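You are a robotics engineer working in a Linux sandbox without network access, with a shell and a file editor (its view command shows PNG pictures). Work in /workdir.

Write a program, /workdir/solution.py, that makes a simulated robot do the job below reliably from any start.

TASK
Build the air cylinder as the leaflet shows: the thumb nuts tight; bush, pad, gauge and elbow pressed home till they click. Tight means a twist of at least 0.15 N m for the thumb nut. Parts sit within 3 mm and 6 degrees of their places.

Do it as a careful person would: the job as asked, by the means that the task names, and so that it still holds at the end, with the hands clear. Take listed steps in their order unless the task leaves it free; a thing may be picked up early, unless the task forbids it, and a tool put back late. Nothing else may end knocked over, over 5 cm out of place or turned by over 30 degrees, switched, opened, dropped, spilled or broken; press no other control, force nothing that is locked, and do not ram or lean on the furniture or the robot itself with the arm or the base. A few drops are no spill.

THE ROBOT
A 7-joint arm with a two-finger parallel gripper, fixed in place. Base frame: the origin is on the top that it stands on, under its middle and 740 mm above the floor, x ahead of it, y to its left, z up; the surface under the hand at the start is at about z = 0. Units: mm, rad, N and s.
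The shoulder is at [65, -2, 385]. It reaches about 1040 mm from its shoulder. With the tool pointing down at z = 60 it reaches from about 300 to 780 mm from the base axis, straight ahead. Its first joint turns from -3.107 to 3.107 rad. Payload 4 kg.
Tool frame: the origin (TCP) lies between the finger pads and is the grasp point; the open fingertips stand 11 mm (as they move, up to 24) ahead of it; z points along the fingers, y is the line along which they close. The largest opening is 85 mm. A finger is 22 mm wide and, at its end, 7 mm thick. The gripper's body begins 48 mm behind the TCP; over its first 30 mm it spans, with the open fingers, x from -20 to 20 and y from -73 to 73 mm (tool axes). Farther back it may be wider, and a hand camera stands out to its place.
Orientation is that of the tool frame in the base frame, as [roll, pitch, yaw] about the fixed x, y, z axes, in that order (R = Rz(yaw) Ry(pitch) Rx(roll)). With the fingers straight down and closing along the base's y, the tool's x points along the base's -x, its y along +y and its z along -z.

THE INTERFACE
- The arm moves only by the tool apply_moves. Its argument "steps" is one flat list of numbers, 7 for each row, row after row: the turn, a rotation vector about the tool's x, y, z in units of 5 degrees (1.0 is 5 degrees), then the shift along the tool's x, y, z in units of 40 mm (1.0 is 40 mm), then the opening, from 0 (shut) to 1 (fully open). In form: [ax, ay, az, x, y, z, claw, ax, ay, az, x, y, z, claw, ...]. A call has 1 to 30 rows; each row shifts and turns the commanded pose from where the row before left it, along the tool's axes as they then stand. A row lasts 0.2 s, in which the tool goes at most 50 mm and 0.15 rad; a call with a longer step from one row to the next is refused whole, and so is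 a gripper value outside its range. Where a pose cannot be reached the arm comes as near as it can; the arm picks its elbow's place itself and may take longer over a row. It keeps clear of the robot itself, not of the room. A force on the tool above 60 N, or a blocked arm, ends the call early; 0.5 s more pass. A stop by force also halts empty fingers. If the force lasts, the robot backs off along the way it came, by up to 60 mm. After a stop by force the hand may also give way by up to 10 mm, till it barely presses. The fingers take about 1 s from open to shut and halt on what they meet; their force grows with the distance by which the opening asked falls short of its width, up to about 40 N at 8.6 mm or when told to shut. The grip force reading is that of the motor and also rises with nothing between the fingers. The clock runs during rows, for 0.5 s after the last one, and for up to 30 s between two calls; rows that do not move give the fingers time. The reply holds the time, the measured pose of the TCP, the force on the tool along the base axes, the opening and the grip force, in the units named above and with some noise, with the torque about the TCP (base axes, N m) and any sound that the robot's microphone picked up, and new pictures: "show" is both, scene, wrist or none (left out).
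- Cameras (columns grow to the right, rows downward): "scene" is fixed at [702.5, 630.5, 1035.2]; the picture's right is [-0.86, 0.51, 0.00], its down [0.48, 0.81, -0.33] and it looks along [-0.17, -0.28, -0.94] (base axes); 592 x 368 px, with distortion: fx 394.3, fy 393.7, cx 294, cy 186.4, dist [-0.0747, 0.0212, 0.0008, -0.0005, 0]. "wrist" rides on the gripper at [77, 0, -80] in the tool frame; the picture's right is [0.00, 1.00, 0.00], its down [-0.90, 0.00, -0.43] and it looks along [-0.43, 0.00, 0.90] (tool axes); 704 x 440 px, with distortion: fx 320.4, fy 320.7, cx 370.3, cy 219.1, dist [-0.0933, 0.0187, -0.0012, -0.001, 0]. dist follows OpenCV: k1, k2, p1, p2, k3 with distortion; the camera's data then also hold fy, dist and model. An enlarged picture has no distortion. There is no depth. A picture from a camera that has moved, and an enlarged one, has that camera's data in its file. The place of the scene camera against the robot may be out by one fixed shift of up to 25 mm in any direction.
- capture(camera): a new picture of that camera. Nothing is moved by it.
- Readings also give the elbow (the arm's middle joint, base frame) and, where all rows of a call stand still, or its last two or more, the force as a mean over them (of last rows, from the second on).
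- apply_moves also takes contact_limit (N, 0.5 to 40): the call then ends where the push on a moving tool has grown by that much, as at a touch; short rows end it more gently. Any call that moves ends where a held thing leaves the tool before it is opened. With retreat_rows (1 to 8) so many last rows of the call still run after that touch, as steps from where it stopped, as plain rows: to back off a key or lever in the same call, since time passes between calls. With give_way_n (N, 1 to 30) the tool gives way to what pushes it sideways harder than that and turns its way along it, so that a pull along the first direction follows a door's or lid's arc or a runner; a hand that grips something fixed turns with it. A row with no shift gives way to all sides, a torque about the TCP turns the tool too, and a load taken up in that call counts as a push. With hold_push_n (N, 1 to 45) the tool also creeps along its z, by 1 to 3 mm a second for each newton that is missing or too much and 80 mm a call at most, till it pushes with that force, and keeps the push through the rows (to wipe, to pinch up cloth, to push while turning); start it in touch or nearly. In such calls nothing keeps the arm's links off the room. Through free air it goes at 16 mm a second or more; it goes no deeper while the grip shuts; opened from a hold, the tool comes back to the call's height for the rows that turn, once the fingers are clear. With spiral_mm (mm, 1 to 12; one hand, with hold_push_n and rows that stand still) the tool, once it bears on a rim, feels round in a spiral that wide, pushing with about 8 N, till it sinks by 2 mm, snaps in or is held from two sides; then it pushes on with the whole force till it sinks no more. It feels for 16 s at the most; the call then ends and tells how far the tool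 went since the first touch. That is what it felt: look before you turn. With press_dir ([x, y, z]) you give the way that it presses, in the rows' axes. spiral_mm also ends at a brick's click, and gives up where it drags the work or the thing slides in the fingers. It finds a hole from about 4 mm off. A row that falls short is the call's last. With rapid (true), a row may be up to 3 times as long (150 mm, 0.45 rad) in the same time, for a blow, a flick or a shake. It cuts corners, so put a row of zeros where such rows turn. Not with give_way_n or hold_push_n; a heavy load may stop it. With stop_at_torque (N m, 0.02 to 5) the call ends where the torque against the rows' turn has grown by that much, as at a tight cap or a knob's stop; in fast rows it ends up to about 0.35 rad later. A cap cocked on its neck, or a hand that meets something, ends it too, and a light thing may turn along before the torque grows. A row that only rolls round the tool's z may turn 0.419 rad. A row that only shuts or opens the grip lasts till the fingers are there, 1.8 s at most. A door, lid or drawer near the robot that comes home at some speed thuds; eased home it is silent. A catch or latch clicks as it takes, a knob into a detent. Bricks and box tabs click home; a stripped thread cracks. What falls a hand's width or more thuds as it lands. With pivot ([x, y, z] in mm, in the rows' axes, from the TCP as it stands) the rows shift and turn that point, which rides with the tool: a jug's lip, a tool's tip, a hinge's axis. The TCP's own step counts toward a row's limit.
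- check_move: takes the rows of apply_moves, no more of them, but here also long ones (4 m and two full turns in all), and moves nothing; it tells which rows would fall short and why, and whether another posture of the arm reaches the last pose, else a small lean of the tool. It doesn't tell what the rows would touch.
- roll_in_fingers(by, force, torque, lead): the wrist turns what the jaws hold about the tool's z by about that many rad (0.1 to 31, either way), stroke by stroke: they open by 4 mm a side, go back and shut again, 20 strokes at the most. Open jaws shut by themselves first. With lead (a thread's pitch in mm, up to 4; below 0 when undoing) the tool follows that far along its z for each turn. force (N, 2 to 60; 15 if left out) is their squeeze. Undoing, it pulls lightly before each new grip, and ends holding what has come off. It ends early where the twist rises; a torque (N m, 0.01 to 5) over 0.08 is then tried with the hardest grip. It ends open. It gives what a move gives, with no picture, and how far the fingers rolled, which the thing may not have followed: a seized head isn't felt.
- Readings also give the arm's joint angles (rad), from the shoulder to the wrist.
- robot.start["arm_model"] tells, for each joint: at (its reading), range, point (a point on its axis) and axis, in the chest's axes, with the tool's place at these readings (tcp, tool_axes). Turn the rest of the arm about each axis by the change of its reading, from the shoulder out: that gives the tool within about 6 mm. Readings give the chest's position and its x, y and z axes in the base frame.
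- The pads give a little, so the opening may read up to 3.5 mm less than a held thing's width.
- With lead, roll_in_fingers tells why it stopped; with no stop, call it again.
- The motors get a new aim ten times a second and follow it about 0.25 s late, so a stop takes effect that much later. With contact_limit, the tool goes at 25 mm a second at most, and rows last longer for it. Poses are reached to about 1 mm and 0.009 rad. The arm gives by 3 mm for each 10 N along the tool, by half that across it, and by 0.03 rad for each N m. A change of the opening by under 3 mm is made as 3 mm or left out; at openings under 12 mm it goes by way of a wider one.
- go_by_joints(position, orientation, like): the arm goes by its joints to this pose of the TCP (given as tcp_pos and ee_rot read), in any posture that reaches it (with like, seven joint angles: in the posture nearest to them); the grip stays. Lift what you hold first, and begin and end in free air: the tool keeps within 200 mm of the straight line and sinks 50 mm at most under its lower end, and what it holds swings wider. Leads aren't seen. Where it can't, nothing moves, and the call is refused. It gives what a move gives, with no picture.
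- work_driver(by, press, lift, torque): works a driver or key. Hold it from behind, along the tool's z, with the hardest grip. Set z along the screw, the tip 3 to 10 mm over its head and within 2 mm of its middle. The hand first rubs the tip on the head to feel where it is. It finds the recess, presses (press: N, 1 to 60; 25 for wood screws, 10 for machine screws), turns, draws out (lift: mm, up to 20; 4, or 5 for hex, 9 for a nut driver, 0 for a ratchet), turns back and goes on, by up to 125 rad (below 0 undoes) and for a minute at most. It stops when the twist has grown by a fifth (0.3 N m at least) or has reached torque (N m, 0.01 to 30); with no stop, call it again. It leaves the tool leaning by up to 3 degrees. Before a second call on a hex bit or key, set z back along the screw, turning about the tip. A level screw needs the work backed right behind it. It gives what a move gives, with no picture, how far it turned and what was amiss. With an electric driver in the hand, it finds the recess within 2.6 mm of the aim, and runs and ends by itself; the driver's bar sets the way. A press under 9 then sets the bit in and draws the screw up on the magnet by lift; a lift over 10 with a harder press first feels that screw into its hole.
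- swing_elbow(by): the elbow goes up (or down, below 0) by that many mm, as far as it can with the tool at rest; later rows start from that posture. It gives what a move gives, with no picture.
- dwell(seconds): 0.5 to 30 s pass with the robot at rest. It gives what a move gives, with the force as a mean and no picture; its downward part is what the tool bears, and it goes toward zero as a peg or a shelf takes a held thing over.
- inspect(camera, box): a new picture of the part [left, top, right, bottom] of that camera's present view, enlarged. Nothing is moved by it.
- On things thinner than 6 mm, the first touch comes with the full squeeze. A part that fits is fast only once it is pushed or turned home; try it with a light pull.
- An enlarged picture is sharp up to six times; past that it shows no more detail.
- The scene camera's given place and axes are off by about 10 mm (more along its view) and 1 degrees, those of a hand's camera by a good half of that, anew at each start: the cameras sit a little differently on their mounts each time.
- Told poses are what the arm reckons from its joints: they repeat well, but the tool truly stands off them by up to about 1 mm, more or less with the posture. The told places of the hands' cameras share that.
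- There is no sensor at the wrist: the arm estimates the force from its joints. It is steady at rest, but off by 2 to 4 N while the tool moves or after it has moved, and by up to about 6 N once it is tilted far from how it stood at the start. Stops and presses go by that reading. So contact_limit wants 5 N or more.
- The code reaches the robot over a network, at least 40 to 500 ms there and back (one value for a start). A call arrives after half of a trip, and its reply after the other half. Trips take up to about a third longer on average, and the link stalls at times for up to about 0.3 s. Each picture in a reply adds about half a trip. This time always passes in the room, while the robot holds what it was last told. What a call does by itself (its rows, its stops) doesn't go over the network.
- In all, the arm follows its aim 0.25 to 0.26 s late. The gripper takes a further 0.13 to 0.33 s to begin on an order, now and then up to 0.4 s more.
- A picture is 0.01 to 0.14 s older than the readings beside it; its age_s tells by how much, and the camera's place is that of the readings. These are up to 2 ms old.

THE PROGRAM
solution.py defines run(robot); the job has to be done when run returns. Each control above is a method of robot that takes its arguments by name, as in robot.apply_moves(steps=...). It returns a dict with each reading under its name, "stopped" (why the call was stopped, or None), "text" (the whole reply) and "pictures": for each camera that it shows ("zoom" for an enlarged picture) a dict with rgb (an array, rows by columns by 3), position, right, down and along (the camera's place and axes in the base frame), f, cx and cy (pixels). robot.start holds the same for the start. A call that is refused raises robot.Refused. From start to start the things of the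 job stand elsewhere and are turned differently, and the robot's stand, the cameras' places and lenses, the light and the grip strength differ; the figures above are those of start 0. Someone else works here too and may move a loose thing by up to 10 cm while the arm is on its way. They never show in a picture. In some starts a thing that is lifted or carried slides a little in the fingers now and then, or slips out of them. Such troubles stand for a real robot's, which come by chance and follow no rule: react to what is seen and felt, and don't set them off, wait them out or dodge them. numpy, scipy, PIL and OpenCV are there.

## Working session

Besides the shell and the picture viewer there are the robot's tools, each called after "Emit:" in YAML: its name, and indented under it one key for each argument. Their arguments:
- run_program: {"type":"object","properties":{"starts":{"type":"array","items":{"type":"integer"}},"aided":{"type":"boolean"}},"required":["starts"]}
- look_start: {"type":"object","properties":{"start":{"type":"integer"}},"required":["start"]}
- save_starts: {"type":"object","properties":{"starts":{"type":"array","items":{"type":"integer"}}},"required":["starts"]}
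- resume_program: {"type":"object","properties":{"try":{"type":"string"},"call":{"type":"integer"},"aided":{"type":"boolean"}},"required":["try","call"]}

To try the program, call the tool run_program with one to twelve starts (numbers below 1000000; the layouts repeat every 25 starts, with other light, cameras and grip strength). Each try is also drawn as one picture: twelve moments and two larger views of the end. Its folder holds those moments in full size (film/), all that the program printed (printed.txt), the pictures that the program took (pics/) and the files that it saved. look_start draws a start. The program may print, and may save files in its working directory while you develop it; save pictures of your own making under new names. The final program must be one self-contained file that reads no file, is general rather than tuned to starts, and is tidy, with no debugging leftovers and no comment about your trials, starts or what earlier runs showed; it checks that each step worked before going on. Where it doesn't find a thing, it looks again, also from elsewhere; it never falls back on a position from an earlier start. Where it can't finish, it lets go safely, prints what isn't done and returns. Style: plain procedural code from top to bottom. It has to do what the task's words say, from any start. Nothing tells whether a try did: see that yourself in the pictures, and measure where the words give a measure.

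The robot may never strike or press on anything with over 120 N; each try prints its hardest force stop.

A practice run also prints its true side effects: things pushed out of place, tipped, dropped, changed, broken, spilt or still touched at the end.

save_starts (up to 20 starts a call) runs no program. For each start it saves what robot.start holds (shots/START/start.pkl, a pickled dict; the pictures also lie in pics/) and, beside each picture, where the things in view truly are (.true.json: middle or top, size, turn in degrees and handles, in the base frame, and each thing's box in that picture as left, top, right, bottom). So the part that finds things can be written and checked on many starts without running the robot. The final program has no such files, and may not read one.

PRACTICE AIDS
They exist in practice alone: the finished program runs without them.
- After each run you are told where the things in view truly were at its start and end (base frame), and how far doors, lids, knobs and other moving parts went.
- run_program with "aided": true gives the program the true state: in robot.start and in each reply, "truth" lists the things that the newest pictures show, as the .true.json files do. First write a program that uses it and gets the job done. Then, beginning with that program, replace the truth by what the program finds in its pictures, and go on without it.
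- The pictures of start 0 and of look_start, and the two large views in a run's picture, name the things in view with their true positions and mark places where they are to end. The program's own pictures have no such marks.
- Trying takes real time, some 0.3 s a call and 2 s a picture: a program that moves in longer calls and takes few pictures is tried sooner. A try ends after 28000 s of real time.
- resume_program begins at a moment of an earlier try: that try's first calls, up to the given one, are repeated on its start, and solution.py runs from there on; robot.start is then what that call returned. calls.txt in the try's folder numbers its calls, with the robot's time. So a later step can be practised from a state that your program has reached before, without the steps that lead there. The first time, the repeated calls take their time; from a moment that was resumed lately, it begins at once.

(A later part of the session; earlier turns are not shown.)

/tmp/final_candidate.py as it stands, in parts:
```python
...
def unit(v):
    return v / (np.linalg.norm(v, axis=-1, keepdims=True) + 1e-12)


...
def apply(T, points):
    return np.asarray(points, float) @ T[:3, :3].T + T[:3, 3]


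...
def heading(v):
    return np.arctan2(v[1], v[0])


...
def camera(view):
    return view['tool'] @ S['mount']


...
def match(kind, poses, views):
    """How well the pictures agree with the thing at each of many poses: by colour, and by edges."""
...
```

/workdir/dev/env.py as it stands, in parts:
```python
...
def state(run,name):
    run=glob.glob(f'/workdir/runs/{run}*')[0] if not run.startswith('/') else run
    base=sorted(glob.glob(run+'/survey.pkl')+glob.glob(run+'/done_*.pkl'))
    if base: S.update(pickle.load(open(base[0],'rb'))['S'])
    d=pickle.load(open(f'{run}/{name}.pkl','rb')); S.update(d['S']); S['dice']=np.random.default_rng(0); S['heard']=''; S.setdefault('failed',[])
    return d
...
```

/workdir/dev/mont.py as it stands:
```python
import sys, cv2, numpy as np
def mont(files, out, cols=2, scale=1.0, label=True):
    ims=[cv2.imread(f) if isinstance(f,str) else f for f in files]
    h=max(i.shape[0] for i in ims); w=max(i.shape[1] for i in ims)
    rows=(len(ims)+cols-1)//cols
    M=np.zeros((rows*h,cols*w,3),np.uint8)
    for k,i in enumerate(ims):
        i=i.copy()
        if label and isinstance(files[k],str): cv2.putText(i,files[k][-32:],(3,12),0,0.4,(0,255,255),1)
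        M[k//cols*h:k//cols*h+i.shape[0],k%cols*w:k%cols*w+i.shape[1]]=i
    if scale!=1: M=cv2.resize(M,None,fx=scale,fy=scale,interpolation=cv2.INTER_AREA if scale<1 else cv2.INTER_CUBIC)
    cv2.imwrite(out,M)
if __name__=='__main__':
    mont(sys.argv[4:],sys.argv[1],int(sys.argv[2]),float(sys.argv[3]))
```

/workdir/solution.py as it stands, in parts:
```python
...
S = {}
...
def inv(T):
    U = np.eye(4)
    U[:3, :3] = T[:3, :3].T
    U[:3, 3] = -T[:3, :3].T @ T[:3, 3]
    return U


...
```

Emit:
run_program:
  starts: [346,347,348,350,351,352,353,354,355,356,357,358]

```text
start 346: the program ran to its end; ended at 2787 s after 1165 calls; force stops 0; side effects: none; picture: runs/045_start346/film.png
truly, at the start (base frame, mm): clear barrel middle [316.0, -204.0, 35.0], turned 104.0 degrees; piston middle [591.0, 3.0, 17.0], turned 150.0 degrees; stop tube middle [581.0, -234.0, 18.0], turned -36.0 degrees; bumper ring middle [352.0, -57.0, 14.0], turned 40.0 degrees; return spring middle [615.0, -17.0, 22.0], turned 81.0 degrees; front cap middle [442.0, -260.0, 17.0], turned -3.0 degrees; thumb nut middle [684.0, -87.0, 11.0], turned 76.0 degrees; thumb nut middle [667.0, -38.0, 11.0], turned 17.0 degrees; thumb nut middle [577.0, -412.0, 11.0], turned -1.0 degrees; thumb nut middle [941.0, -178.0, 11.0], turned -98.0 degrees; guide bush middle [373.0, 145.0, 13.0], turned 37.0 degrees; rod pad middle [760.0, -333.0, 19.0], turned -40.0 degrees; small gauge middle [718.0, -174.0, 17.0], turned 36.0 degrees; port elbow middle [625.0, -454.0, 18.0], turned 99.0 degrees; air cylinder leaflet middle [789.0, 31.0, 133.0], turned -45.0 degrees; piston board middle [414.0, -8.0, 14.0], turned -45.0 degrees
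truly, at the end (base frame, mm): clear barrel middle [564.0, -171.0, 65.0], turned 104.0 degrees; piston middle [563.0, -171.0, 102.0], turned 113.0 degrees; front cap middle [563.0, -171.0, 111.0], turned 45.0 degrees; thumb nut middle [520.0, -172.0, 126.0], turned 151.0 degrees; thumb nut middle [607.0, -172.0, 126.0], turned 88.0 degrees; thumb nut middle [564.0, -216.0, 126.0], turned -35.0 degrees; thumb nut middle [564.0, -128.0, 126.0], turned -167.0 degrees; guide bush middle [563.0, -171.0, 125.0], turned -35.0 degrees; rod pad middle [563.0, -171.0, 168.0], turned -10.0 degrees; small gauge middle [510.0, -118.0, 37.0], turned -117.0 degrees; port elbow middle [613.0, -229.0, 39.0], turned -46.0 degrees; nut board middle [728.0, -322.0, 11.0], turned -45.0 degrees; air cylinder leaflet middle [789.0, 31.0, 133.0], turned -45.0 degrees; piston board middle [414.0, -8.0, 14.0], turned -45.0 degrees
Trying again: the spring slipped out of the fingers.
The air cylinder is built.

start 347: the program ran to its end; ended at 2016 s after 880 calls; force stops 0; side effects: none; picture: runs/045_start347/film.png
truly, at the start (base frame, mm): clear barrel middle [665.0, 152.0, 40.0], turned -109.0 degrees; piston middle [794.0, 73.0, 66.0], turned -111.0 degrees; stop tube middle [847.0, 210.0, 19.0], turned 166.0 degrees; bumper ring middle [580.0, 462.0, 5.0], turned 22.0 degrees; return spring middle [464.0, 145.0, 22.0], turned 169.0 degrees; front cap middle [369.0, 223.0, 26.0], turned 179.0 degrees; thumb nut middle [446.0, 472.0, 11.0], turned -142.0 degrees; thumb nut middle [516.0, 392.0, 11.0], turned -131.0 degrees; thumb nut middle [279.0, 94.0, 11.0], turned 178.0 degrees; thumb nut middle [441.0, 318.0, 19.0], turned -89.0 degrees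; guide bush middle [577.0, 391.0, 13.0], turned -138.0 degrees; rod pad middle [286.0, 400.0, 19.0], turned -89.0 degrees; small gauge middle [165.0, 286.0, 17.0], turned -166.0 degrees; port elbow middle [165.0, 189.0, 19.0], turned 147.0 degrees; air cylinder leaflet middle [528.0, -26.0, 133.0], turned 176.0 degrees
truly, at the end (base frame, mm): clear barrel middle [530.0, 273.0, 65.0], turned 166.0 degrees; front cap middle [531.0, 274.0, 111.0], turned -180.0 degrees; thumb nut middle [499.0, 304.0, 126.0], turned 125.0 degrees; thumb nut middle [499.0, 242.0, 126.0], turned 175.0 degrees; thumb nut middle [561.0, 242.0, 126.0], turned 71.0 degrees; thumb nut middle [561.0, 304.0, 126.0], turned 156.0 degrees; guide bush middle [531.0, 274.0, 125.0], turned -167.0 degrees; rod pad middle [531.0, 274.0, 168.0], turned -115.0 degrees; small gauge middle [606.0, 273.0, 37.0], turned -148.0 degrees; port elbow middle [454.0, 278.0, 39.0], turned -180.0 degrees; nut board middle [317.0, 278.0, 11.0], turned 179.0 degrees; air cylinder leaflet middle [528.0, -26.0, 133.0], turned 176.0 degrees; piston board middle [770.0, 276.0, 14.0], turned 178.0 degrees
Trying again: the elbow slipped out of the fingers.
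The air cylinder is built.

start 348: the program ran to its end; ended at 1916 s after 972 calls; force stops 0; side effects: none; picture: runs/045_start348/film.png
truly, at the start (base frame, mm): clear barrel middle [347.0, 98.0, 35.0], turned 125.0 degrees; piston middle [368.0, 410.0, 66.0], turned -37.0 degrees; stop tube middle [378.0, 305.0, 18.0], turned -43.0 degrees; bumper ring middle [449.0, 378.0, 5.0], turned 12.0 degrees; return spring middle [555.0, 358.0, 22.0], turned 79.0 degrees; front cap middle [716.0, 226.0, 27.0], turned -124.0 degrees; thumb nut middle [542.0, 424.0, 11.0], turned -30.0 degrees; thumb nut middle [436.0, 124.0, 11.0], turned -81.0 degrees; thumb nut middle [619.0, 457.0, 11.0], turned -65.0 degrees; thumb nut middle [529.0, 168.0, 11.0], turned -27.0 degrees; guide bush middle [558.0, 236.0, 21.0], turned 10.0 degrees; rod pad middle [783.0, 50.0, 10.0], turned -32.0 degrees; small gauge middle [810.0, 324.0, 17.0], turned 67.0 degrees; port elbow middle [807.0, 219.0, 9.0], turned -114.0 degrees; air cylinder leaflet middle [478.0, 588.0, 133.0], turned -1.0 degrees; piston board middle [248.0, 287.0, 14.0], turned 0.0 degrees
truly, at the end (base frame, mm): clear barrel middle [471.0, 277.0, 65.0], turned 112.0 degrees; piston middle [471.0, 277.0, 102.0], turned -23.0 degrees; front cap middle [470.0, 277.0, 111.0], turned -90.0 degrees; thumb nut middle [501.0, 246.0, 126.0], turned -47.0 degrees; thumb nut middle [501.0, 308.0, 126.0], turned -92.0 degrees; thumb nut middle [439.0, 308.0, 126.0], turned 68.0 degrees; thumb nut middle [439.0, 246.0, 126.0], turned -23.0 degrees; guide bush middle [470.0, 277.0, 125.0], turned 69.0 degrees; rod pad middle [471.0, 277.0, 168.0], turned -4.0 degrees; small gauge middle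 [394.0, 277.0, 37.0], turned 36.0 degrees; port elbow middle [546.0, 271.0, 39.0], turned 0.0 degrees; nut board middle [692.0, 287.0, 11.0], turned 0.0 degrees; air cylinder leaflet middle [478.0, 588.0, 133.0], turned -1.0 degrees; piston board middle [248.0, 287.0, 14.0], turned 0.0 degrees
The air cylinder is built.

start 350: the program ran to its end; ended at 2030 s after 1003 calls; force stops 0; side effects: none; picture: runs/045_start350/film.png
truly, at the start (base frame, mm): clear barrel middle [521.0, 133.0, 35.0], turned -90.0 degrees; piston middle [798.0, 55.0, 66.0], turned -43.0 degrees; stop tube middle [876.0, 296.0, 10.0], turned 59.0 degrees; bumper ring middle [557.0, 364.0, 5.0], turned 72.0 degrees; return spring middle [696.0, 105.0, 31.0], turned -17.0 degrees; front cap middle [450.0, 405.0, 17.0], turned -122.0 degrees; thumb nut middle [532.0, 498.0, 11.0], turned -58.0 degrees; thumb nut middle [584.0, 414.0, 11.0], turned 93.0 degrees; thumb nut middle [382.0, 203.0, 20.0], turned -153.0 degrees; thumb nut middle [447.0, 147.0, 11.0], turned -96.0 degrees; guide bush middle [454.0, 207.0, 13.0], turned 7.0 degrees; rod pad middle [272.0, 97.0, 10.0], turned 77.0 degrees; small gauge middle [243.0, 315.0, 26.0], turned -80.0 degrees; port elbow middle [367.0, 111.0, 9.0], turned -49.0 degrees; nut board middle [308.0, 263.0, 11.0], turned 180.0 degrees; banded coaster middle [-145.0, 292.0, 52.0], turned -180.0 degrees
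truly, at the end (base frame, mm): front cap middle [530.0, 274.0, 111.0], turned -180.0 degrees; thumb nut middle [561.0, 242.0, 126.0], turned -132.0 degrees; thumb nut middle [561.0, 304.0, 126.0], turned 51.0 degrees; thumb nut middle [499.0, 304.0, 126.0], turned -169.0 degrees; thumb nut middle [499.0, 242.0, 126.0], turned -123.0 degrees; guide bush middle [530.0, 274.0, 125.0], turned 96.0 degrees; rod pad middle [531.0, 274.0, 168.0], turned 61.0 degrees; small gauge middle [606.0, 273.0, 37.0], turned -155.0 degrees; port elbow middle [454.0, 278.0, 39.0], turned 180.0 degrees; nut board middle [308.0, 263.0, 11.0], turned 180.0 degrees; air cylinder leaflet middle [524.0, -42.0, 133.0], turned -180.0 degrees; piston board middle [733.0, 222.0, 14.0], turned 172.0 degrees
The air cylinder is built.

start 351: the program ran to its end; ended at 2066 s after 1029 calls; force stops 0; side effects: none; picture: runs/045_start351/film.png
truly, at the start (base frame, mm): clear barrel middle [399.0, 201.0, 39.0], turned 48.0 degrees; piston middle [353.0, 388.0, 66.0], turned 167.0 degrees; stop tube middle [0.0, 441.0, 10.0], turned 167.0 degrees; bumper ring middle [291.0, 392.0, 5.0], turned 119.0 degrees; return spring middle [222.0, 97.0, 22.0], turned -86.0 degrees; front cap middle [742.0, 283.0, 17.0], turned 76.0 degrees; thumb nut middle [644.0, 83.0, 11.0], turned -16.0 degrees; thumb nut middle [410.0, 386.0, 11.0], turned 82.0 degrees; thumb nut middle [362.0, 56.0, 11.0], turned 21.0 degrees; thumb nut middle [626.0, 484.0, 11.0], turned -156.0 degrees; guide bush middle [280.0, 183.0, 13.0], turned 14.0 degrees; rod pad middle [543.0, 137.0, 10.0], turned 178.0 degrees; small gauge middle [565.0, 275.0, 26.0], turned 89.0 degrees; port elbow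 middle [491.0, 105.0, 19.0], turned -27.0 degrees; nut board middle [584.0, 304.0, 11.0], turned -3.0 degrees
truly, at the end (base frame, mm): clear barrel middle [371.0, 277.0, 65.0], turned 78.0 degrees; piston middle [371.0, 278.0, 102.0], turned 150.0 degrees; front cap middle [371.0, 278.0, 111.0], turned 0.0 degrees; thumb nut middle [339.0, 308.0, 126.0], turned 22.0 degrees; thumb nut middle [401.0, 308.0, 126.0], turned 103.0 degrees; thumb nut middle [339.0, 246.0, 126.0], turned 102.0 degrees; thumb nut middle [401.0, 246.0, 126.0], turned 83.0 degrees; guide bush middle [371.0, 278.0, 125.0], turned -76.0 degrees; rod pad middle [371.0, 278.0, 168.0], turned -150.0 degrees; small gauge middle [294.0, 277.0, 37.0], turned -136.0 degrees; port elbow middle [446.0, 271.0, 39.0], turned -3.0 degrees; nut board middle [584.0, 304.0, 11.0], turned -3.0 degrees; air cylinder leaflet middle [373.0, 594.0, 133.0], turned 0.0 degrees; piston board middle [148.0, 287.0, 14.0], turned 0.0 degrees
The air cylinder is built.

start 352: the program ran to its end; ended at 2014 s after 869 calls; force stops 0; side effects: none; picture: runs/045_start352/film.png
truly, at the start (base frame, mm): clear barrel middle [503.0, 32.0, 35.0], turned -96.0 degrees; piston middle [635.0, 248.0, 66.0], turned -49.0 degrees; stop tube middle [536.0, 270.0, 10.0], turned 8.0 degrees; bumper ring middle [464.0, 100.0, 5.0], turned -31.0 degrees; return spring middle [859.0, 243.0, 31.0], turned 125.0 degrees; front cap middle [210.0, -8.0, 18.0], turned -5.0 degrees; thumb nut middle [475.0, 209.0, 19.0], turned -41.0 degrees; thumb nut middle [372.0, 153.0, 20.0], turned -51.0 degrees; thumb nut middle [575.0, 318.0, 11.0], turned 101.0 degrees; thumb nut middle [604.0, 73.0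, 11.0], turned -9.0 degrees; guide bush middle [867.0, 57.0, 13.0], turned 131.0 degrees; rod pad middle [235.0, 356.0, 10.0], turned -79.0 degrees; small gauge middle [465.0, 286.0, 17.0], turned 143.0 degrees; port elbow middle [308.0, 300.0, 9.0], turned 45.0 degrees; air cylinder leaflet middle [547.0, -131.0, 133.0], turned 179.0 degrees; nut board middle [295.0, 132.0, 11.0], turned -162.0 degrees
truly, at the end (base frame, mm): clear barrel middle [531.0, 173.0, 65.0], turned -170.0 degrees; front cap middle [531.0, 173.0, 111.0], turned 0.0 degrees; thumb nut middle [561.0, 204.0, 126.0], turned 126.0 degrees; thumb nut middle [561.0, 142.0, 126.0], turned -115.0 degrees; thumb nut middle [499.0, 204.0, 126.0], turned 38.0 degrees; thumb nut middle [499.0, 142.0, 126.0], turned -58.0 degrees; guide bush middle [530.0, 173.0, 125.0], turned 132.0 degrees; rod pad middle [531.0, 173.0, 168.0], turned -121.0 degrees; small gauge middle [606.0, 173.0, 37.0], turned 99.0 degrees; port elbow middle [454.0, 178.0, 39.0], turned -178.0 degrees; nut board middle [295.0, 132.0, 11.0], turned -162.0 degrees; air cylinder leaflet middle [547.0, -131.0, 133.0], turned 179.0 degrees; piston board middle [778.0, 244.0, 14.0], turned -177.0 degrees
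The air cylinder is built.

start 353: the program ran to its end; ended at 1887 s after 925 calls; force stops 0; side effects: none; picture: runs/045_start353/film.png
truly, at the start (base frame, mm): clear barrel middle [322.0, -164.0, 44.0], turned 158.0 degrees; piston middle [503.0, 21.0, 66.0], turned -49.0 degrees; stop tube middle [686.0, -106.0, 10.0], turned -84.0 degrees; bumper ring middle [462.0, 193.0, 5.0], turned 177.0 degrees; return spring middle [672.0, -173.0, 22.0], turned 20.0 degrees; front cap middle [631.0, -364.0, 28.0], turned -37.0 degrees; thumb nut middle [473.0, -182.0, 11.0], turned -59.0 degrees; thumb nut middle [445.0, -289.0, 11.0], turned 126.0 degrees; thumb nut middle [585.0, -435.0, 11.0], turned -103.0 degrees; thumb nut middle [688.0, -296.0, 20.0], turned -164.0 degrees; guide bush middle [465.0, 5.0, 13.0], turned 84.0 degrees; rod pad middle [591.0, -513.0, 10.0], turned 68.0 degrees; small gauge middle [857.0, -358.0, 17.0], turned 142.0 degrees; port elbow middle [841.0, -226.0, 19.0], turned 131.0 degrees; solenoid coil middle [332.0, 204.0, 22.0], turned -45.0 degrees; solenoid coil middle [289.0, 160.0, 22.0], turned -45.0 degrees
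truly, at the end (base frame, mm): clear barrel middle [564.0, -172.0, 65.0], turned 143.0 degrees; piston middle [564.0, -172.0, 102.0], turned -71.0 degrees; front cap middle [564.0, -172.0, 111.0], turned -45.0 degrees; thumb nut middle [520.0, -172.0, 126.0], turned -164.0 degrees; thumb nut middle [607.0, -172.0, 126.0], turned 111.0 degrees; thumb nut middle [564.0, -128.0, 126.0], turned 12.0 degrees; thumb nut middle [564.0, -216.0, 126.0], turned 150.0 degrees; guide bush middle [564.0, -172.0, 125.0], turned -90.0 degrees; rod pad middle [564.0, -172.0, 168.0], turned 96.0 degrees; small gauge middle [510.0, -118.0, 37.0], turned 78.0 degrees; port elbow middle [614.0, -229.0, 39.0], turned -43.0 degrees; nut board middle [727.0, -321.0, 11.0], turned -45.0 degrees; air cylinder leaflet middle [753.0, 81.0, 133.0], turned -46.0 degrees; piston board middle [327.0, -75.0, 14.0], turned -59.0 degrees
Trying again: the piston slipped out of the fingers.
Trying again: the nut slipped out of the fingers.
The air cylinder is built.

start 354: the program ran to its end; ended at 1818 s after 862 calls; force stops 0; side effects: none; picture: runs/045_start354/film.png
truly, at the start (base frame, mm): clear barrel middle [407.0, 53.0, 35.0], turned -34.0 degrees; piston middle [256.0, 206.0, 75.0], turned 138.0 degrees; stop tube middle [218.0, 455.0, 10.0], turned -1.0 degrees; bumper ring middle [149.0, 448.0, 5.0], turned -165.0 degrees; return spring middle [438.0, 432.0, 22.0], turned -142.0 degrees; front cap middle [601.0, 12.0, 17.0], turned 80.0 degrees; thumb nut middle [481.0, 192.0, 11.0], turned 140.0 degrees; thumb nut middle [677.0, 280.0, 20.0], turned 70.0 degrees; thumb nut middle [517.0, 385.0, 11.0], turned -130.0 degrees; thumb nut middle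 [557.0, 106.0, 11.0], turned 106.0 degrees; guide bush middle [351.0, 322.0, 21.0], turned -37.0 degrees; rod pad middle [572.0, 433.0, 10.0], turned -156.0 degrees; small gauge middle [744.0, 343.0, 17.0], turned -63.0 degrees; port elbow middle [704.0, 214.0, 18.0], turned 68.0 degrees; nut board middle [642.0, 287.0, 11.0], turned 0.0 degrees
truly, at the end (base frame, mm): clear barrel middle [420.0, 277.0, 65.0], turned 41.0 degrees; piston middle [421.0, 276.0, 102.0], turned 124.0 degrees; front cap middle [421.0, 276.0, 111.0], turned 90.0 degrees; thumb nut middle [389.0, 246.0, 126.0], turned 169.0 degrees; thumb nut middle [389.0, 308.0, 126.0], turned 59.0 degrees; thumb nut middle [451.0, 308.0, 126.0], turned -160.0 degrees; thumb nut middle [451.0, 246.0, 126.0], turned 48.0 degrees; guide bush middle [421.0, 276.0, 125.0], turned -157.0 degrees; rod pad middle [421.0, 276.0, 168.0], turned -50.0 degrees; small gauge middle [344.0, 277.0, 37.0], turned -63.0 degrees; port elbow middle [496.0, 272.0, 39.0], turned 0.0 degrees; nut board middle [642.0, 287.0, 11.0], turned 0.0 degrees; air cylinder leaflet middle [408.0, 589.0, 133.0], turned -1.0 degrees; piston board middle [198.0, 287.0, 14.0], turned 0.0 degrees
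The air cylinder is built.

start 355: the program ran to its end; ended at 2423 s after 1105 calls; force stops 0; side effects: none; picture: runs/045_start355/film.png
truly, at the start (base frame, mm): clear barrel middle [188.0, 376.0, 44.0], turned -22.0 degrees; piston middle [417.0, 135.0, 66.0], turned 33.0 degrees; stop tube middle [248.0, 417.0, 19.0], turned -7.0 degrees; bumper ring middle [450.0, 435.0, 5.0], turned -19.0 degrees; return spring middle [563.0, 131.0, 22.0], turned -15.0 degrees; front cap middle [668.0, 401.0, 26.0], turned 72.0 degrees; thumb nut middle [867.0, 190.0, 11.0], turned 51.0 degrees; thumb nut middle [466.0, 305.0, 19.0], turned 88.0 degrees; thumb nut middle [639.0, 297.0, 11.0], turned 87.0 degrees; thumb nut middle [822.0, 439.0, 11.0], turned -172.0 degrees; guide bush middle [177.0, 301.0, 13.0], turned 14.0 degrees; rod pad middle [692.0, 262.0, 19.0], turned 102.0 degrees; small gauge middle [548.0, 163.0, 17.0], turned 113.0 degrees; port elbow middle [510.0, 437.0, 19.0], turned 89.0 degrees; air cylinder leaflet middle [492.0, 578.0, 133.0], turned -2.0 degrees; piston board middle [283.0, 324.0, 14.0], turned 8.0 degrees
truly, at the end (base frame, mm): clear barrel middle [520.0, 277.0, 65.0], turned -97.0 degrees; piston middle [520.0, 277.0, 102.0], turned 41.0 degrees; front cap middle [520.0, 278.0, 111.0], turned 90.0 degrees; thumb nut middle [489.0, 308.0, 126.0], turned -1.0 degrees; thumb nut middle [551.0, 308.0, 126.0], turned 162.0 degrees; thumb nut middle [489.0, 246.0, 126.0], turned -156.0 degrees; thumb nut middle [551.0, 246.0, 126.0], turned 161.0 degrees; guide bush middle [520.0, 278.0, 125.0], turned -159.0 degrees; rod pad middle [520.0, 277.0, 168.0], turned 115.0 degrees; small gauge middle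 [444.0, 277.0, 37.0], turned 15.0 degrees; port elbow middle [596.0, 271.0, 39.0], turned 1.0 degrees; nut board middle [742.0, 287.0, 11.0], turned 0.0 degrees; air cylinder leaflet middle [492.0, 578.0, 133.0], turned -2.0 degrees; piston board middle [283.0, 324.0, 14.0], turned 8.0 degrees
Trying again: the nut slipped out of the fingers.
The air cylinder is built.

start 356: the program ran to its end; ended at 3054 s after 1223 calls; force stops 0; side effects: ac nut3 on the floor; picture: runs/045_start356/film.png
truly, at the start (base frame, mm): clear barrel middle [586.0, 298.0, 35.0], turned 171.0 degrees; piston middle [633.0, 301.0, 59.0], turned 65.0 degrees; stop tube middle [564.0, 106.0, 10.0], turned 143.0 degrees; bumper ring middle [754.0, 35.0, 5.0], turned 134.0 degrees; return spring middle [598.0, 45.0, 22.0], turned 1.0 degrees; front cap middle [423.0, 248.0, 20.0], turned 85.0 degrees; thumb nut middle [466.0, 131.0, 19.0], turned -46.0 degrees; thumb nut middle [586.0, 233.0, 11.0], turned -95.0 degrees; thumb nut middle [314.0, -14.0, 11.0], turned 168.0 degrees; thumb nut middle [418.0, 109.0, 11.0], turned 130.0 degrees; guide bush middle [515.0, 15.0, 13.0], turned -63.0 degrees; rod pad middle [208.0, -47.0, 10.0], turned 40.0 degrees; small gauge middle [304.0, 302.0, 17.0], turned -141.0 degrees; port elbow middle [207.0, 304.0, 19.0], turned 42.0 degrees; air cylinder leaflet middle [567.0, -134.0, 133.0], turned -180.0 degrees; nut board middle [308.0, 163.0, 11.0], turned -180.0 degrees
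truly, at the end (base frame, mm): piston middle [529.0, 173.0, 102.0], turned 36.0 degrees; front cap middle [529.0, 174.0, 111.0], turned 90.0 degrees; thumb nut middle [561.0, 204.0, 127.0], turned 16.0 degrees; thumb nut middle [499.0, 204.0, 127.0], turned -117.0 degrees; guide bush middle [515.0, 15.0, 13.0], turned -63.0 degrees; rod pad middle [208.0, -47.0, 10.0], turned 40.0 degrees; small gauge middle [304.0, 302.0, 17.0], turned -141.0 degrees; port elbow middle [207.0, 304.0, 19.0], turned 42.0 degrees; bronze silencer middle [942.0, 257.0, 32.0], turned 179.0 degrees; red coil cap middle [945.0, 195.0, 16.0], turned 180.0 degrees; bronze silencer middle [995.0, 253.0, 29.0], turned 180.0 degrees; blue coil cap middle [995.0, 195.0, 16.0], turned 180.0 degrees; piston board middle [797.0, 209.0, 14.0], turned -174.0 degrees; solenoid coil middle [959.0, 133.0, 22.0], turned 180.0 degrees; coil board middle [995.0, 163.0, 11.0], turned 180.0 degrees; yellow coil cap middle [1045.0, 253.0, 16.0], turned 180.0 degrees
Trying again: the nut slipped out of the fingers.
Stopped: no nut was found within reach.
Not done: nut, bush, pad, gauge, elbow, tightening the thumb nuts.

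start 357: the program ran to its end; ended at 2143 s after 942 calls; force stops 0; side effects: none; picture: runs/045_start357/film.png
truly, at the start (base frame, mm): clear barrel middle [294.0, -180.0, 35.0], turned 52.0 degrees; piston middle [294.0, 290.0, 14.0], turned 26.0 degrees; stop tube middle [559.0, -38.0, 10.0], turned -143.0 degrees; bumper ring middle [357.0, -126.0, 5.0], turned 92.0 degrees; return spring middle [494.0, -230.0, 22.0], turned -143.0 degrees; front cap middle [376.0, -283.0, 17.0], turned 136.0 degrees; thumb nut middle [862.0, -174.0, 11.0], turned 15.0 degrees; thumb nut middle [421.0, -202.0, 11.0], turned -172.0 degrees; thumb nut middle [556.0, 55.0, 11.0], turned -12.0 degrees; thumb nut middle [628.0, -52.0, 11.0], turned -161.0 degrees; guide bush middle [482.0, 138.0, 13.0], turned -25.0 degrees; rod pad middle [765.0, -305.0, 10.0], turned -96.0 degrees; small gauge middle [698.0, -187.0, 26.0], turned -120.0 degrees; port elbow middle [545.0, -343.0, 9.0], turned 20.0 degrees; nut board middle [657.0, -251.0, 11.0], turned -45.0 degrees; air cylinder leaflet middle [718.0, 107.0, 133.0], turned -46.0 degrees
truly, at the end (base frame, mm): clear barrel middle [493.0, -102.0, 65.0], turned 142.0 degrees; piston middle [494.0, -102.0, 102.0], turned -65.0 degrees; stop tube middle [494.0, -101.0, 60.0], turned 153.0 degrees; return spring middle [494.0, -101.0, 72.0], turned -122.0 degrees; front cap middle [493.0, -102.0, 111.0], turned 135.0 degrees; thumb nut middle [493.0, -57.0, 126.0], turned 125.0 degrees; thumb nut middle [449.0, -101.0, 126.0], turned 175.0 degrees; thumb nut middle [493.0, -145.0, 126.0], turned 38.0 degrees; thumb nut middle [537.0, -101.0, 126.0], turned 154.0 degrees; guide bush middle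 [493.0, -102.0, 125.0], turned 33.0 degrees; rod pad middle [494.0, -102.0, 168.0], turned -67.0 degrees; small gauge middle [439.0, -47.0, 37.0], turned 73.0 degrees; port elbow middle [543.0, -159.0, 39.0], turned -46.0 degrees; nut board middle [657.0, -251.0, 11.0], turned -45.0 degrees; air cylinder leaflet middle [718.0, 107.0, 133.0], turned -46.0 degrees; piston board middle [313.0, 69.0, 14.0], turned -57.0 degrees
Trying again: the piston slipped out of the fingers.
Trying again: the elbow slipped out of the fingers.
The air cylinder is built.

start 358: the program ran to its end; ended at 2301 s after 1010 calls; force stops 0; side effects: none; picture: runs/045_start358/film.png
truly, at the start (base frame, mm): clear barrel middle [491.0, -213.0, 39.0], turned 97.0 degrees; piston middle [621.0, -58.0, 66.0], turned 145.0 degrees; stop tube middle [484.0, 111.0, 10.0], turned -59.0 degrees; bumper ring middle [348.0, -142.0, 14.0], turned 128.0 degrees; return spring middle [421.0, -12.0, 31.0], turned -89.0 degrees; front cap middle [460.0, -381.0, 17.0], turned 55.0 degrees; thumb nut middle [939.0, -227.0, 11.0], turned 177.0 degrees; thumb nut middle [562.0, -401.0, 11.0], turned 90.0 degrees; thumb nut middle [664.0, -556.0, 11.0], turned 21.0 degrees; thumb nut middle [690.0, -74.0, 11.0], turned 143.0 degrees; guide bush middle [378.0, 77.0, 22.0], turned -86.0 degrees; rod pad middle [761.0, -127.0, 10.0], turned -67.0 degrees; small gauge middle [674.0, -173.0, 17.0], turned 115.0 degrees; port elbow middle [576.0, -294.0, 9.0], turned 116.0 degrees
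truly, at the end (base frame, mm): clear barrel middle [564.0, -172.0, 65.0], turned 52.0 degrees; piston middle [563.0, -172.0, 102.0], turned 158.0 degrees; front cap middle [563.0, -172.0, 111.0], turned 44.0 degrees; thumb nut middle [564.0, -216.0, 126.0], turned 175.0 degrees; thumb nut middle [520.0, -172.0, 126.0], turned 78.0 degrees; thumb nut middle [564.0, -128.0, 126.0], turned 167.0 degrees; thumb nut middle [607.0, -172.0, 126.0], turned 56.0 degrees; guide bush middle [563.0, -172.0, 125.0], turned -146.0 degrees; rod pad middle [563.0, -172.0, 168.0], turned -123.0 degrees; small gauge middle [510.0, -118.0, 37.0], turned -158.0 degrees; port elbow middle [613.0, -229.0, 39.0], turned -45.0 degrees; nut board middle [728.0, -322.0, 11.0], turned -45.0 degrees; air cylinder leaflet middle [780.0, 44.0, 133.0], turned -45.0 degrees; piston board middle [348.0, -46.0, 14.0], turned -56.0 degrees
Trying again: the spring slipped out of the fingers.
Trying again: the nut slipped out of the fingers.
Trying again: the elbow slipped out of the fingers.
The air cylinder is built.
```

```bash
cd /workdir; grep -n -B10 -A8 "nut slipped" runs/045_start356/log.txt | cut -c1-330; n=$(grep "nut slipped" runs/045_start356/log.txt | head -1 | sed 's/\[\([0-9]*\) .*/\1/'); grep -n "" runs/045_start356/calls.txt | sed -n "$((n-6)),$((n+1))p" | cut -c1-260
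```

```text
141-[314 686s] stroke 3.37 [498.4 141.9 152.3] 21.60 [ 3.2 -2.  -1. ] [ 0.7  0.8  0.6  1.8 -0.6  0.8 -0.8]
142-[315 694s] stroke 3.37 [498.6 141.7 152.1] 21.60 [ 2.2 -2.  -1.1] [ 0.8  0.8  0.7  1.8 -0.7  0.8 -0.8]
143-[316 702s] stroke 3.37 [499.2 141.1 152.1] 21.10 [ 1.3 -2.2 -1.7] [ 0.8  0.8  0.8  1.8 -0.7  0.8 -0.7]
144-[323 712s] check nut 2 1.76 [-0.3 -0.3  0.5] [-0.2 -0.1  2.7]
145-[327 719s] locate nut 40.50 [1.7, 1.18, 1.11, 1.11]
146-[327 719s]   at 1.70 [409.1 101.4  11.2] tilt 90.01 low 0.13 moved [-0.6 -0.7 -1.1]
147-[327 719s] plan bench 2.14 22.20 [15, 0] -50.04
148-[330 729s] pick nut agree 0.87 merit 0.69 shift [0.1 0.3 0.2] open 36.20
149-[333 733s] gripped 21.10 of 22.20 off [-0.3  0.1 -1.5] 35.80
150-[337 740s]   < apply_moves stopped in row 10: the held thing left the tool; the commanded pose is now the measured one q [ 0.5  0.7  0.2  1.9 -0.5  0.8 -1.8] F [ 2.5 -0.9 -3.8] | joints allow a turn about the tool's z of: [1.745, -6.283] heard: thud stopped in row 10: the held thing left the tool; the commanded pose is now t
151:[338 744s] TROUBLE the nut slipped out of the fingers
152-[342 751s] locate nut 40.50 []
153-[346 757s] locate nut 170 []
154-[350 766s] locate nut 100 []
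155-[354 773s] locate nut 40.50 [1.87, 1.85, 1.52]
156-[354 773s]   at 1.87 [312.8 -13.5   0. ] tilt 4.25 low -0.00 moved [ 0.   0.9 -1. ]
157-[354 773s] plan seat 2.51 22.20 [15, 15] -65.12
158-[356 779s] pick nut agree 0.94 merit 0.83 shift [-0.2 -0.7  0.3] open 36.20
159-[359 784s] gripped 21.10 of 22.20 off [ 0.   0.8 -0.4] 35.90
332:332 731.6 s apply_moves
333:333 733.0 s apply_moves
334:334 734.2 s apply_moves
335:335 735.5 s apply_moves
336:336 737.6 s swing_elbow
337:337 740.2 s apply_moves
338:338 743.8 s dwell
339:339 747.0 s apply_moves
```

```bash
cd /workdir; sed -n 150p runs/045_start356/log.txt | cut -c300-900; cat > /tmp/t.py <<'E'
exec(open('/workdir/dev/env.py').read())
d=state('045_start356','locate327'); F=S['fixture']; print(F[:3,3],np.degrees(heading(F[:3,0])))
ims=[]
for n in ('locate342','locate346'):
    d=state('045_start356',n)
    for v in d['views']:
        o=camera(v)[:3,3]; r=camera(v)[:3,:3]@unit(np.r_[np.array(v['rgb'].shape[1::-1])/2-v['centre'],v['f']]); P=o+r*(10-o[2])/r[2]
        print(n,P,apply(inv(F),P)); ims.append(v['rgb'][:440,:700,::-1])
cv2.imwrite('/tmp/p.png',np.vstack([np.hstack(ims[:2]),np.hstack(ims[2:4])]))
E
python3 /tmp/t.py
```

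```text
the commanded pose is now the measured one
[528.83 172.54   0.2 ] -179.9498506553183
locate342 [435.66 167.84  10.  ] [93.17  4.62  9.8 ]
locate342 [434.22 173.65  10.  ] [94.61 -1.19  9.8 ]
locate346 [441.35 164.36  10.  ] [87.49  8.1   9.8 ]
locate346 [440.58 175.77  10.  ] [88.25 -3.31  9.8 ]
```

View /workdir/runs/045_start356/film.png

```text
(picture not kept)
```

```bash
cd /workdir; awk -F'[][ ]' '$2>410' runs/045_start356/log.txt | grep -v "no route\|stock [a-mo-z]\|go_by" | cut -c1-150 | head -70; awk -F'[][ ]' '$2>410' runs/045_start356/log.txt | grep -c "gripped"; awk -F'[][ ]' '$2>410' runs/045_start356/log.txt | grep -c "drag from"
```

```text
[439 999s] stock nut 0.89 [-60.8 319.1  11.8] 63.38
[443 1020s] locate nut 40.50 [0.74, 0.72, 0.7, 0.62]
[447 1033s] locate nut 170 [0.91, 0.83, 0.81, 0.76]
[490 1118s] stock nut 1.08 [944.3 252.6  20. ] 172.57
[494 1138s] locate nut 40.50 [0.98, 0.92, 0.91, 0.82]
[498 1148s] locate nut 40.50 [1.04, 0.95, 0.89, 0.87]
[498 1148s]   at 1.06 [998.5 258.   33.5] tilt 179.33 low 12.54 moved [54.4  5.5  2.8]
[502 1157s] locate nut 40.50 [0.96, 0.76, 0.68]
[506 1166s] locate nut 40.50 [0.99, 0.82, 0.74]
[506 1166s]   at 1.03 [993.4 252.9  43.2] tilt 178.20 low 22.23 moved [-5.  -4.9  9.6]
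[506 1166s] plan bench 5.37 22.20 [60, 30] 103.33
[508 1176s] no way to [926.6 252.9  75.8]
[512 1185s] locate nut 40.50 [0.97, 0.94, 0.72, 0.65]
[516 1193s] locate nut 40.50 [1.04, 0.97, 0.82, 0.69]
[516 1193s]   at 1.07 [993.4 253.   43. ] tilt 176.23 low 22.04 moved [-0.   0.1 -0.2]
[516 1193s] plan bench 5.93 22.20 [60, 30] 55.07
[518 1204s] no way to [935.5 219.5  75.6]
[522 1214s] locate nut 40.50 [0.99, 0.92, 0.77, 0.73]
[526 1222s] locate nut 40.50 [1.03, 0.98, 0.79, 0.74]
[526 1222s]   at 1.08 [993.7 253.3  42.6] tilt 177.30 low 21.62 moved [ 0.2  0.3 -0.3]
[526 1222s] plan bench 10.51 22.20 [60, 30] 144.92
[528 1232s] no way to [923.8 253.3  74.2]
[532 1242s] locate nut 40.50 [1.06, 0.73, 0.71, 0.7]
[536 1250s] locate nut 40.50 [1.04, 0.76, 0.74, 0.74]
[536 1250s]   at 1.08 [993.7 253.4  42.5] tilt 177.49 low 21.52 moved [-0.1  0.1 -0.2]
[536 1250s] plan bench 10.81 22.20 [60, 30] 147.52
[538 1260s] no way to [935.8 219.9  75.1]
[542 1270s] locate nut 40.50 [1.02, 0.79, 0.74, 0.68]
[546 1278s] locate nut 40.50 [1.05, 1.0, 0.77]
[546 1278s]   at 1.07 [993.5 253.1  43. ] tilt 175.44 low 21.97 moved [-0.3 -0.3  0.5]
[546 1278s] plan bench 15.42 22.20 [60, 30] 159.84
[548 1287s] no way to [923.7 253.   74.5]
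[552 1297s] locate nut 40.50 [1.02, 1.0, 0.94, 0.81]
[556 1305s] locate nut 40.50 [1.04, 0.98, 0.75, 0.7]
[556 1305s]   at 1.09 [993.9 253.3  42.4] tilt 178.43 low 21.44 moved [ 0.2  0.3 -0.4]
[556 1305s] plan bench 15.92 22.20 [60, 30] 56.50
[558 1315s] no way to [933.4 218.4  74. ]
[562 1325s] locate nut 40.50 [1.0, 0.85, 0.73, 0.73]
[566 1333s] locate nut 40.50 [1.03, 0.97, 0.76]
[566 1333s]   at 1.08 [993.2 253.2  43. ] tilt 175.57 low 21.98 moved [-0.6 -0.1  0.3]
[613 1457s] stock nut 0.91 [121.5 -45.8  20.5] 92.64
[618 1482s] locate nut 40.50 [0.92, 0.85, 0.74, 0.73]
[623 1491s] locate nut 40.50 [0.98, 0.86, 0.83, 0.78]
[623 1491s]   at 1.01 [135.4   5.   10.1] tilt 65.54 low 4.40 moved [ 4.4 50.  -6. ]
[628 1507s] locate nut 40.50 [0.96, 0.88, 0.88, 0.84]
[634 1523s] locate nut 40.50 [0.94, 0.9, 0.9, 0.85]
[639 1538s] locate nut 170 [0.81, 0.71, 0.71, 0.71]
[682 1621s] stock nut 1.08 [943.9 253.1  20.8] 174.40
[686 1642s] locate nut 40.50 [1.03, 0.89, 0.77]
[690 1651s] locate nut 40.50 [1.03, 1.0, 0.9, 0.85]
[690 1651s]   at 1.03 [946.6 250.6  30.7] tilt 167.40 low 8.33 moved [ 0.9 -1.  -0.4]
[690 1651s] plan bench 4.98 22.20 [49, 30] -24.63
[692 1658s] pick nut agree 0.42 merit 0.31 shift [0.5 0.8 0. ] open 36.20
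[695 1663s] gripped 18.70 of 22.20 off [ 0.8 -0.  -0.7] 35.80
[701 1672s] locate nut 40.50 [1.07, 0.98, 0.87, 0.76]
[705 1681s] locate nut 40.50 [1.03, 1.02, 1.01, 0.89]
[705 1681s]   at 1.07 [996.2 255.7  37. ] tilt 175.19 low 16.02 moved [51.1  3.4  6.6]
[709 1691s] locate nut 40.50 [0.95, 0.77, 0.71, 0.71]
[713 1700s] locate nut 40.50 [0.96, 0.93, 0.74]
[713 1700s]   at 1.04 [993.5 253.   43.1] tilt 178.52 low 22.10 moved [-2.7 -2.6  5.8]
[756 1802s] stock nut 0.93 [121.1 -59.1  18.7] 93.54
[761 1826s] locate nut 40.50 [0.86, 0.86, 0.73, 0.63]
[766 1834s] locate nut 40.50 [0.99, 0.84, 0.82, 0.8]
[774 1858s] locate nut 170 [1.02, 1.02, 1.01, 0.95]
[774 1858s]   at 1.02 [111.9 -20.6  18. ] tilt 106.15 low 2.14 moved [ 0.8 38.7 15. ]
[779 1873s] locate nut 40.50 [0.95, 0.92, 0.88, 0.83]
[784 1888s] locate nut 40.50 [0.98, 0.96, 0.95, 0.9]
[789 1901s] locate nut 170 [0.86, 0.85, 0.82, 0.82]
[833 1986s] stock nut 1.05 [944.1 253.   20.2] 171.87
[837 2008s] locate nut 40.50 [1.03, 0.95, 0.81]
1
1
```

```bash
cd /workdir; cat > /tmp/t.py <<'E'
import glob,re,collections,numpy as np
A=collections.defaultdict(list)
for f in sorted(glob.glob('/workdir/runs/03[6-9]*/log.txt')+glob.glob('/workdir/runs/04*/log.txt')):
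    L=[l for l in open(f).read().split('\n') if 'no route' not in l]
    for i,l in enumerate(L[:-2]):
        m=re.match(r'\[(\d+) \d+s\] locate (\w+) ([\d.]+) ',l); n=re.match(r'\[\d+ \d+s\]   at ([\d.]+) .*tilt ([\d.]+) low ([-\d.]+)',L[i+1])
        if m and n and m[3] not in ('170','100') and ' locate ' not in L[i+2]:
            A[m[2]].append((float(n[1]),f.split('/')[-2][-3:],m[1],round(float(n[2])),round(float(n[3]))))
for k,v in A.items():
    v.sort(); s=np.array([x[0] for x in v]); print(k,len(v),np.percentile(s,[1,5,50]).round(2),[x for x in v if x[1]!='356'][:9])
E
python3 /tmp/t.py
```

```text
barrel 120 [0.9  0.98 1.24] [(0.89, '304', '62', 1, 0), (0.9, '279', '59', 179, 0), (0.92, '309', '73', 0, 0), (0.96, '311', '57', 0, 0), (0.97, '211', '60', 0, 0), (0.97, '261', '57', 0, 0), (0.98, '336', '54', 0, 0), (1.01, '318', '75', 0, 0), (1.03, '327', '75', 0, 0)]
piston 166 [1.24 1.3  1.54] [(1.23, '300', '133', 95, 1), (1.23, '332', '86', 99, -2), (1.25, '307', '110', 100, -1), (1.26, '221', '189', 100, -1), (1.26, '332', '108', 100, -1), (1.26, '357', '101', 99, 0), (1.28, '289', '109', 100, -1), (1.3, '256', '141', 99, 0), (1.3, '257', '83', 99, 0)]
tube 119 [1.5  1.71 1.9 ] [(1.4, '223', '303', 94, 0), (1.49, '223', '261', 84, -1), (1.52, '223', '285', 84, -1), (1.64, '222', '162', 1, 11), (1.64, '315', '114', 1, 0), (1.69, '338', '146', 2, 0), (1.71, '221', '70', 180, 8), (1.72, '273', '115', 0, 9), (1.74, '221', '80', 0, 8)]
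ring 126 [1.72 1.85 2.  ] [(1.7, '292', '58', 0, 9), (1.71, '217', '57', 0, 9), (1.75, '342', '61', 0, 9), (1.76, '218', '162', 143, 0), (1.78, '262', '138', 1, 0), (1.82, '317', '205', 0, 9), (1.85, '214', '181', 31, 0), (1.85, '289', '179', 31, 0), (1.87, '314', '180', 31, 0)]
spring 124 [1.1  1.17 1.67] [(1.07, '332', '228', 87, -1), (1.09, '324', '165', 93, -2), (1.12, '250', '410', 93, 0), (1.13, '250', '476', 91, -1), (1.16, '300', '261', 91, -1), (1.16, '300', '283', 90, 1), (1.17, '250', '377', 94, -2), (1.18, '250', '470', 89, -1), (1.18, '317', '271', 74, 1)]
cap 105 [1.72 1.75 1.88] [(1.71, '352', '185', 3, 0), (1.72, '240', '193', 0, 0), (1.72, '330', '231', 0, 9), (1.73, '221', '363', 0, 0), (1.74, '200', '207', 0, 1), (1.75, '222', '242', 1, 8), (1.76, '215', '231', 0, 0), (1.76, '279', '193', 0, 0), (1.77, '219', '233', 9, 5)]
nut 575 [1.03 1.47 1.86] [(1.01, '257', '517', 176, 0), (1.05, '257', '466', 171, 7), (1.45, '338', '430', 74, -1), (1.48, '338', '251', 1, 0), (1.5, '320', '344', 90, 0), (1.52, '327', '261', 4, 9), (1.53, '202', '213', 5, 9), (1.53, '355', '90', 90, 0), (1.54, '295', '459', 89, 0)]
bush 120 [1.47 1.51 1.69] [(1.46, '262', '775', 90, 1), (1.47, '316', '721', 72, 8), (1.49, '262', '755', 90, 0), (1.49, '337', '726', 90, 0), (1.5, '253', '724', 90, -1), (1.5, '304', '693', 0, 10), (1.51, '316', '705', 0, 10), (1.51, '316', '758', 90, 0), (1.53, '303', '696', 90, -1)]
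pad 102 [1.52 1.59 1.74] [(1.52, '222', '788', 4, 9), (1.52, '273', '709', 1, 0), (1.52, '279', '1014', 2, 0), (1.58, '220', '715', 1, 0), (1.58, '256', '883', 0, 0), (1.59, '353', '754', 0, 0), (1.62, '204', '845', 0, 0), (1.62, '303', '729', 0, 0), (1.63, '329', '738', 0, 0)]
gauge 110 [1.42 1.46 1.9 ] [(1.41, '330', '973', 90, 0), (1.42, '322', '1059', 90, 0), (1.43, '305', '912', 90, 0), (1.44, '336', '874', 90, 0), (1.45, '261', '810', 90, 0), (1.46, '205', '991', 90, 0), (1.47, '255', '905', 90, 0), (1.47, '355', '977', 90, 0), (1.51, '311', '766', 90, 0)]
elbow 419 [1.25 1.37 1.62] [(1.11, '222', '929', 1, 21), (1.13, '250', '1253', 3, 25), (1.14, '210', '132', 94, 9), (1.24, '335', '91', 95, 8), (1.25, '222', '868', 179, 0), (1.26, '219', '61', 94, 8), (1.29, '331', '1088', 8, 24), (1.29, '344', '60', 94, 8), (1.3, '315', '814', 89, 10)]
```

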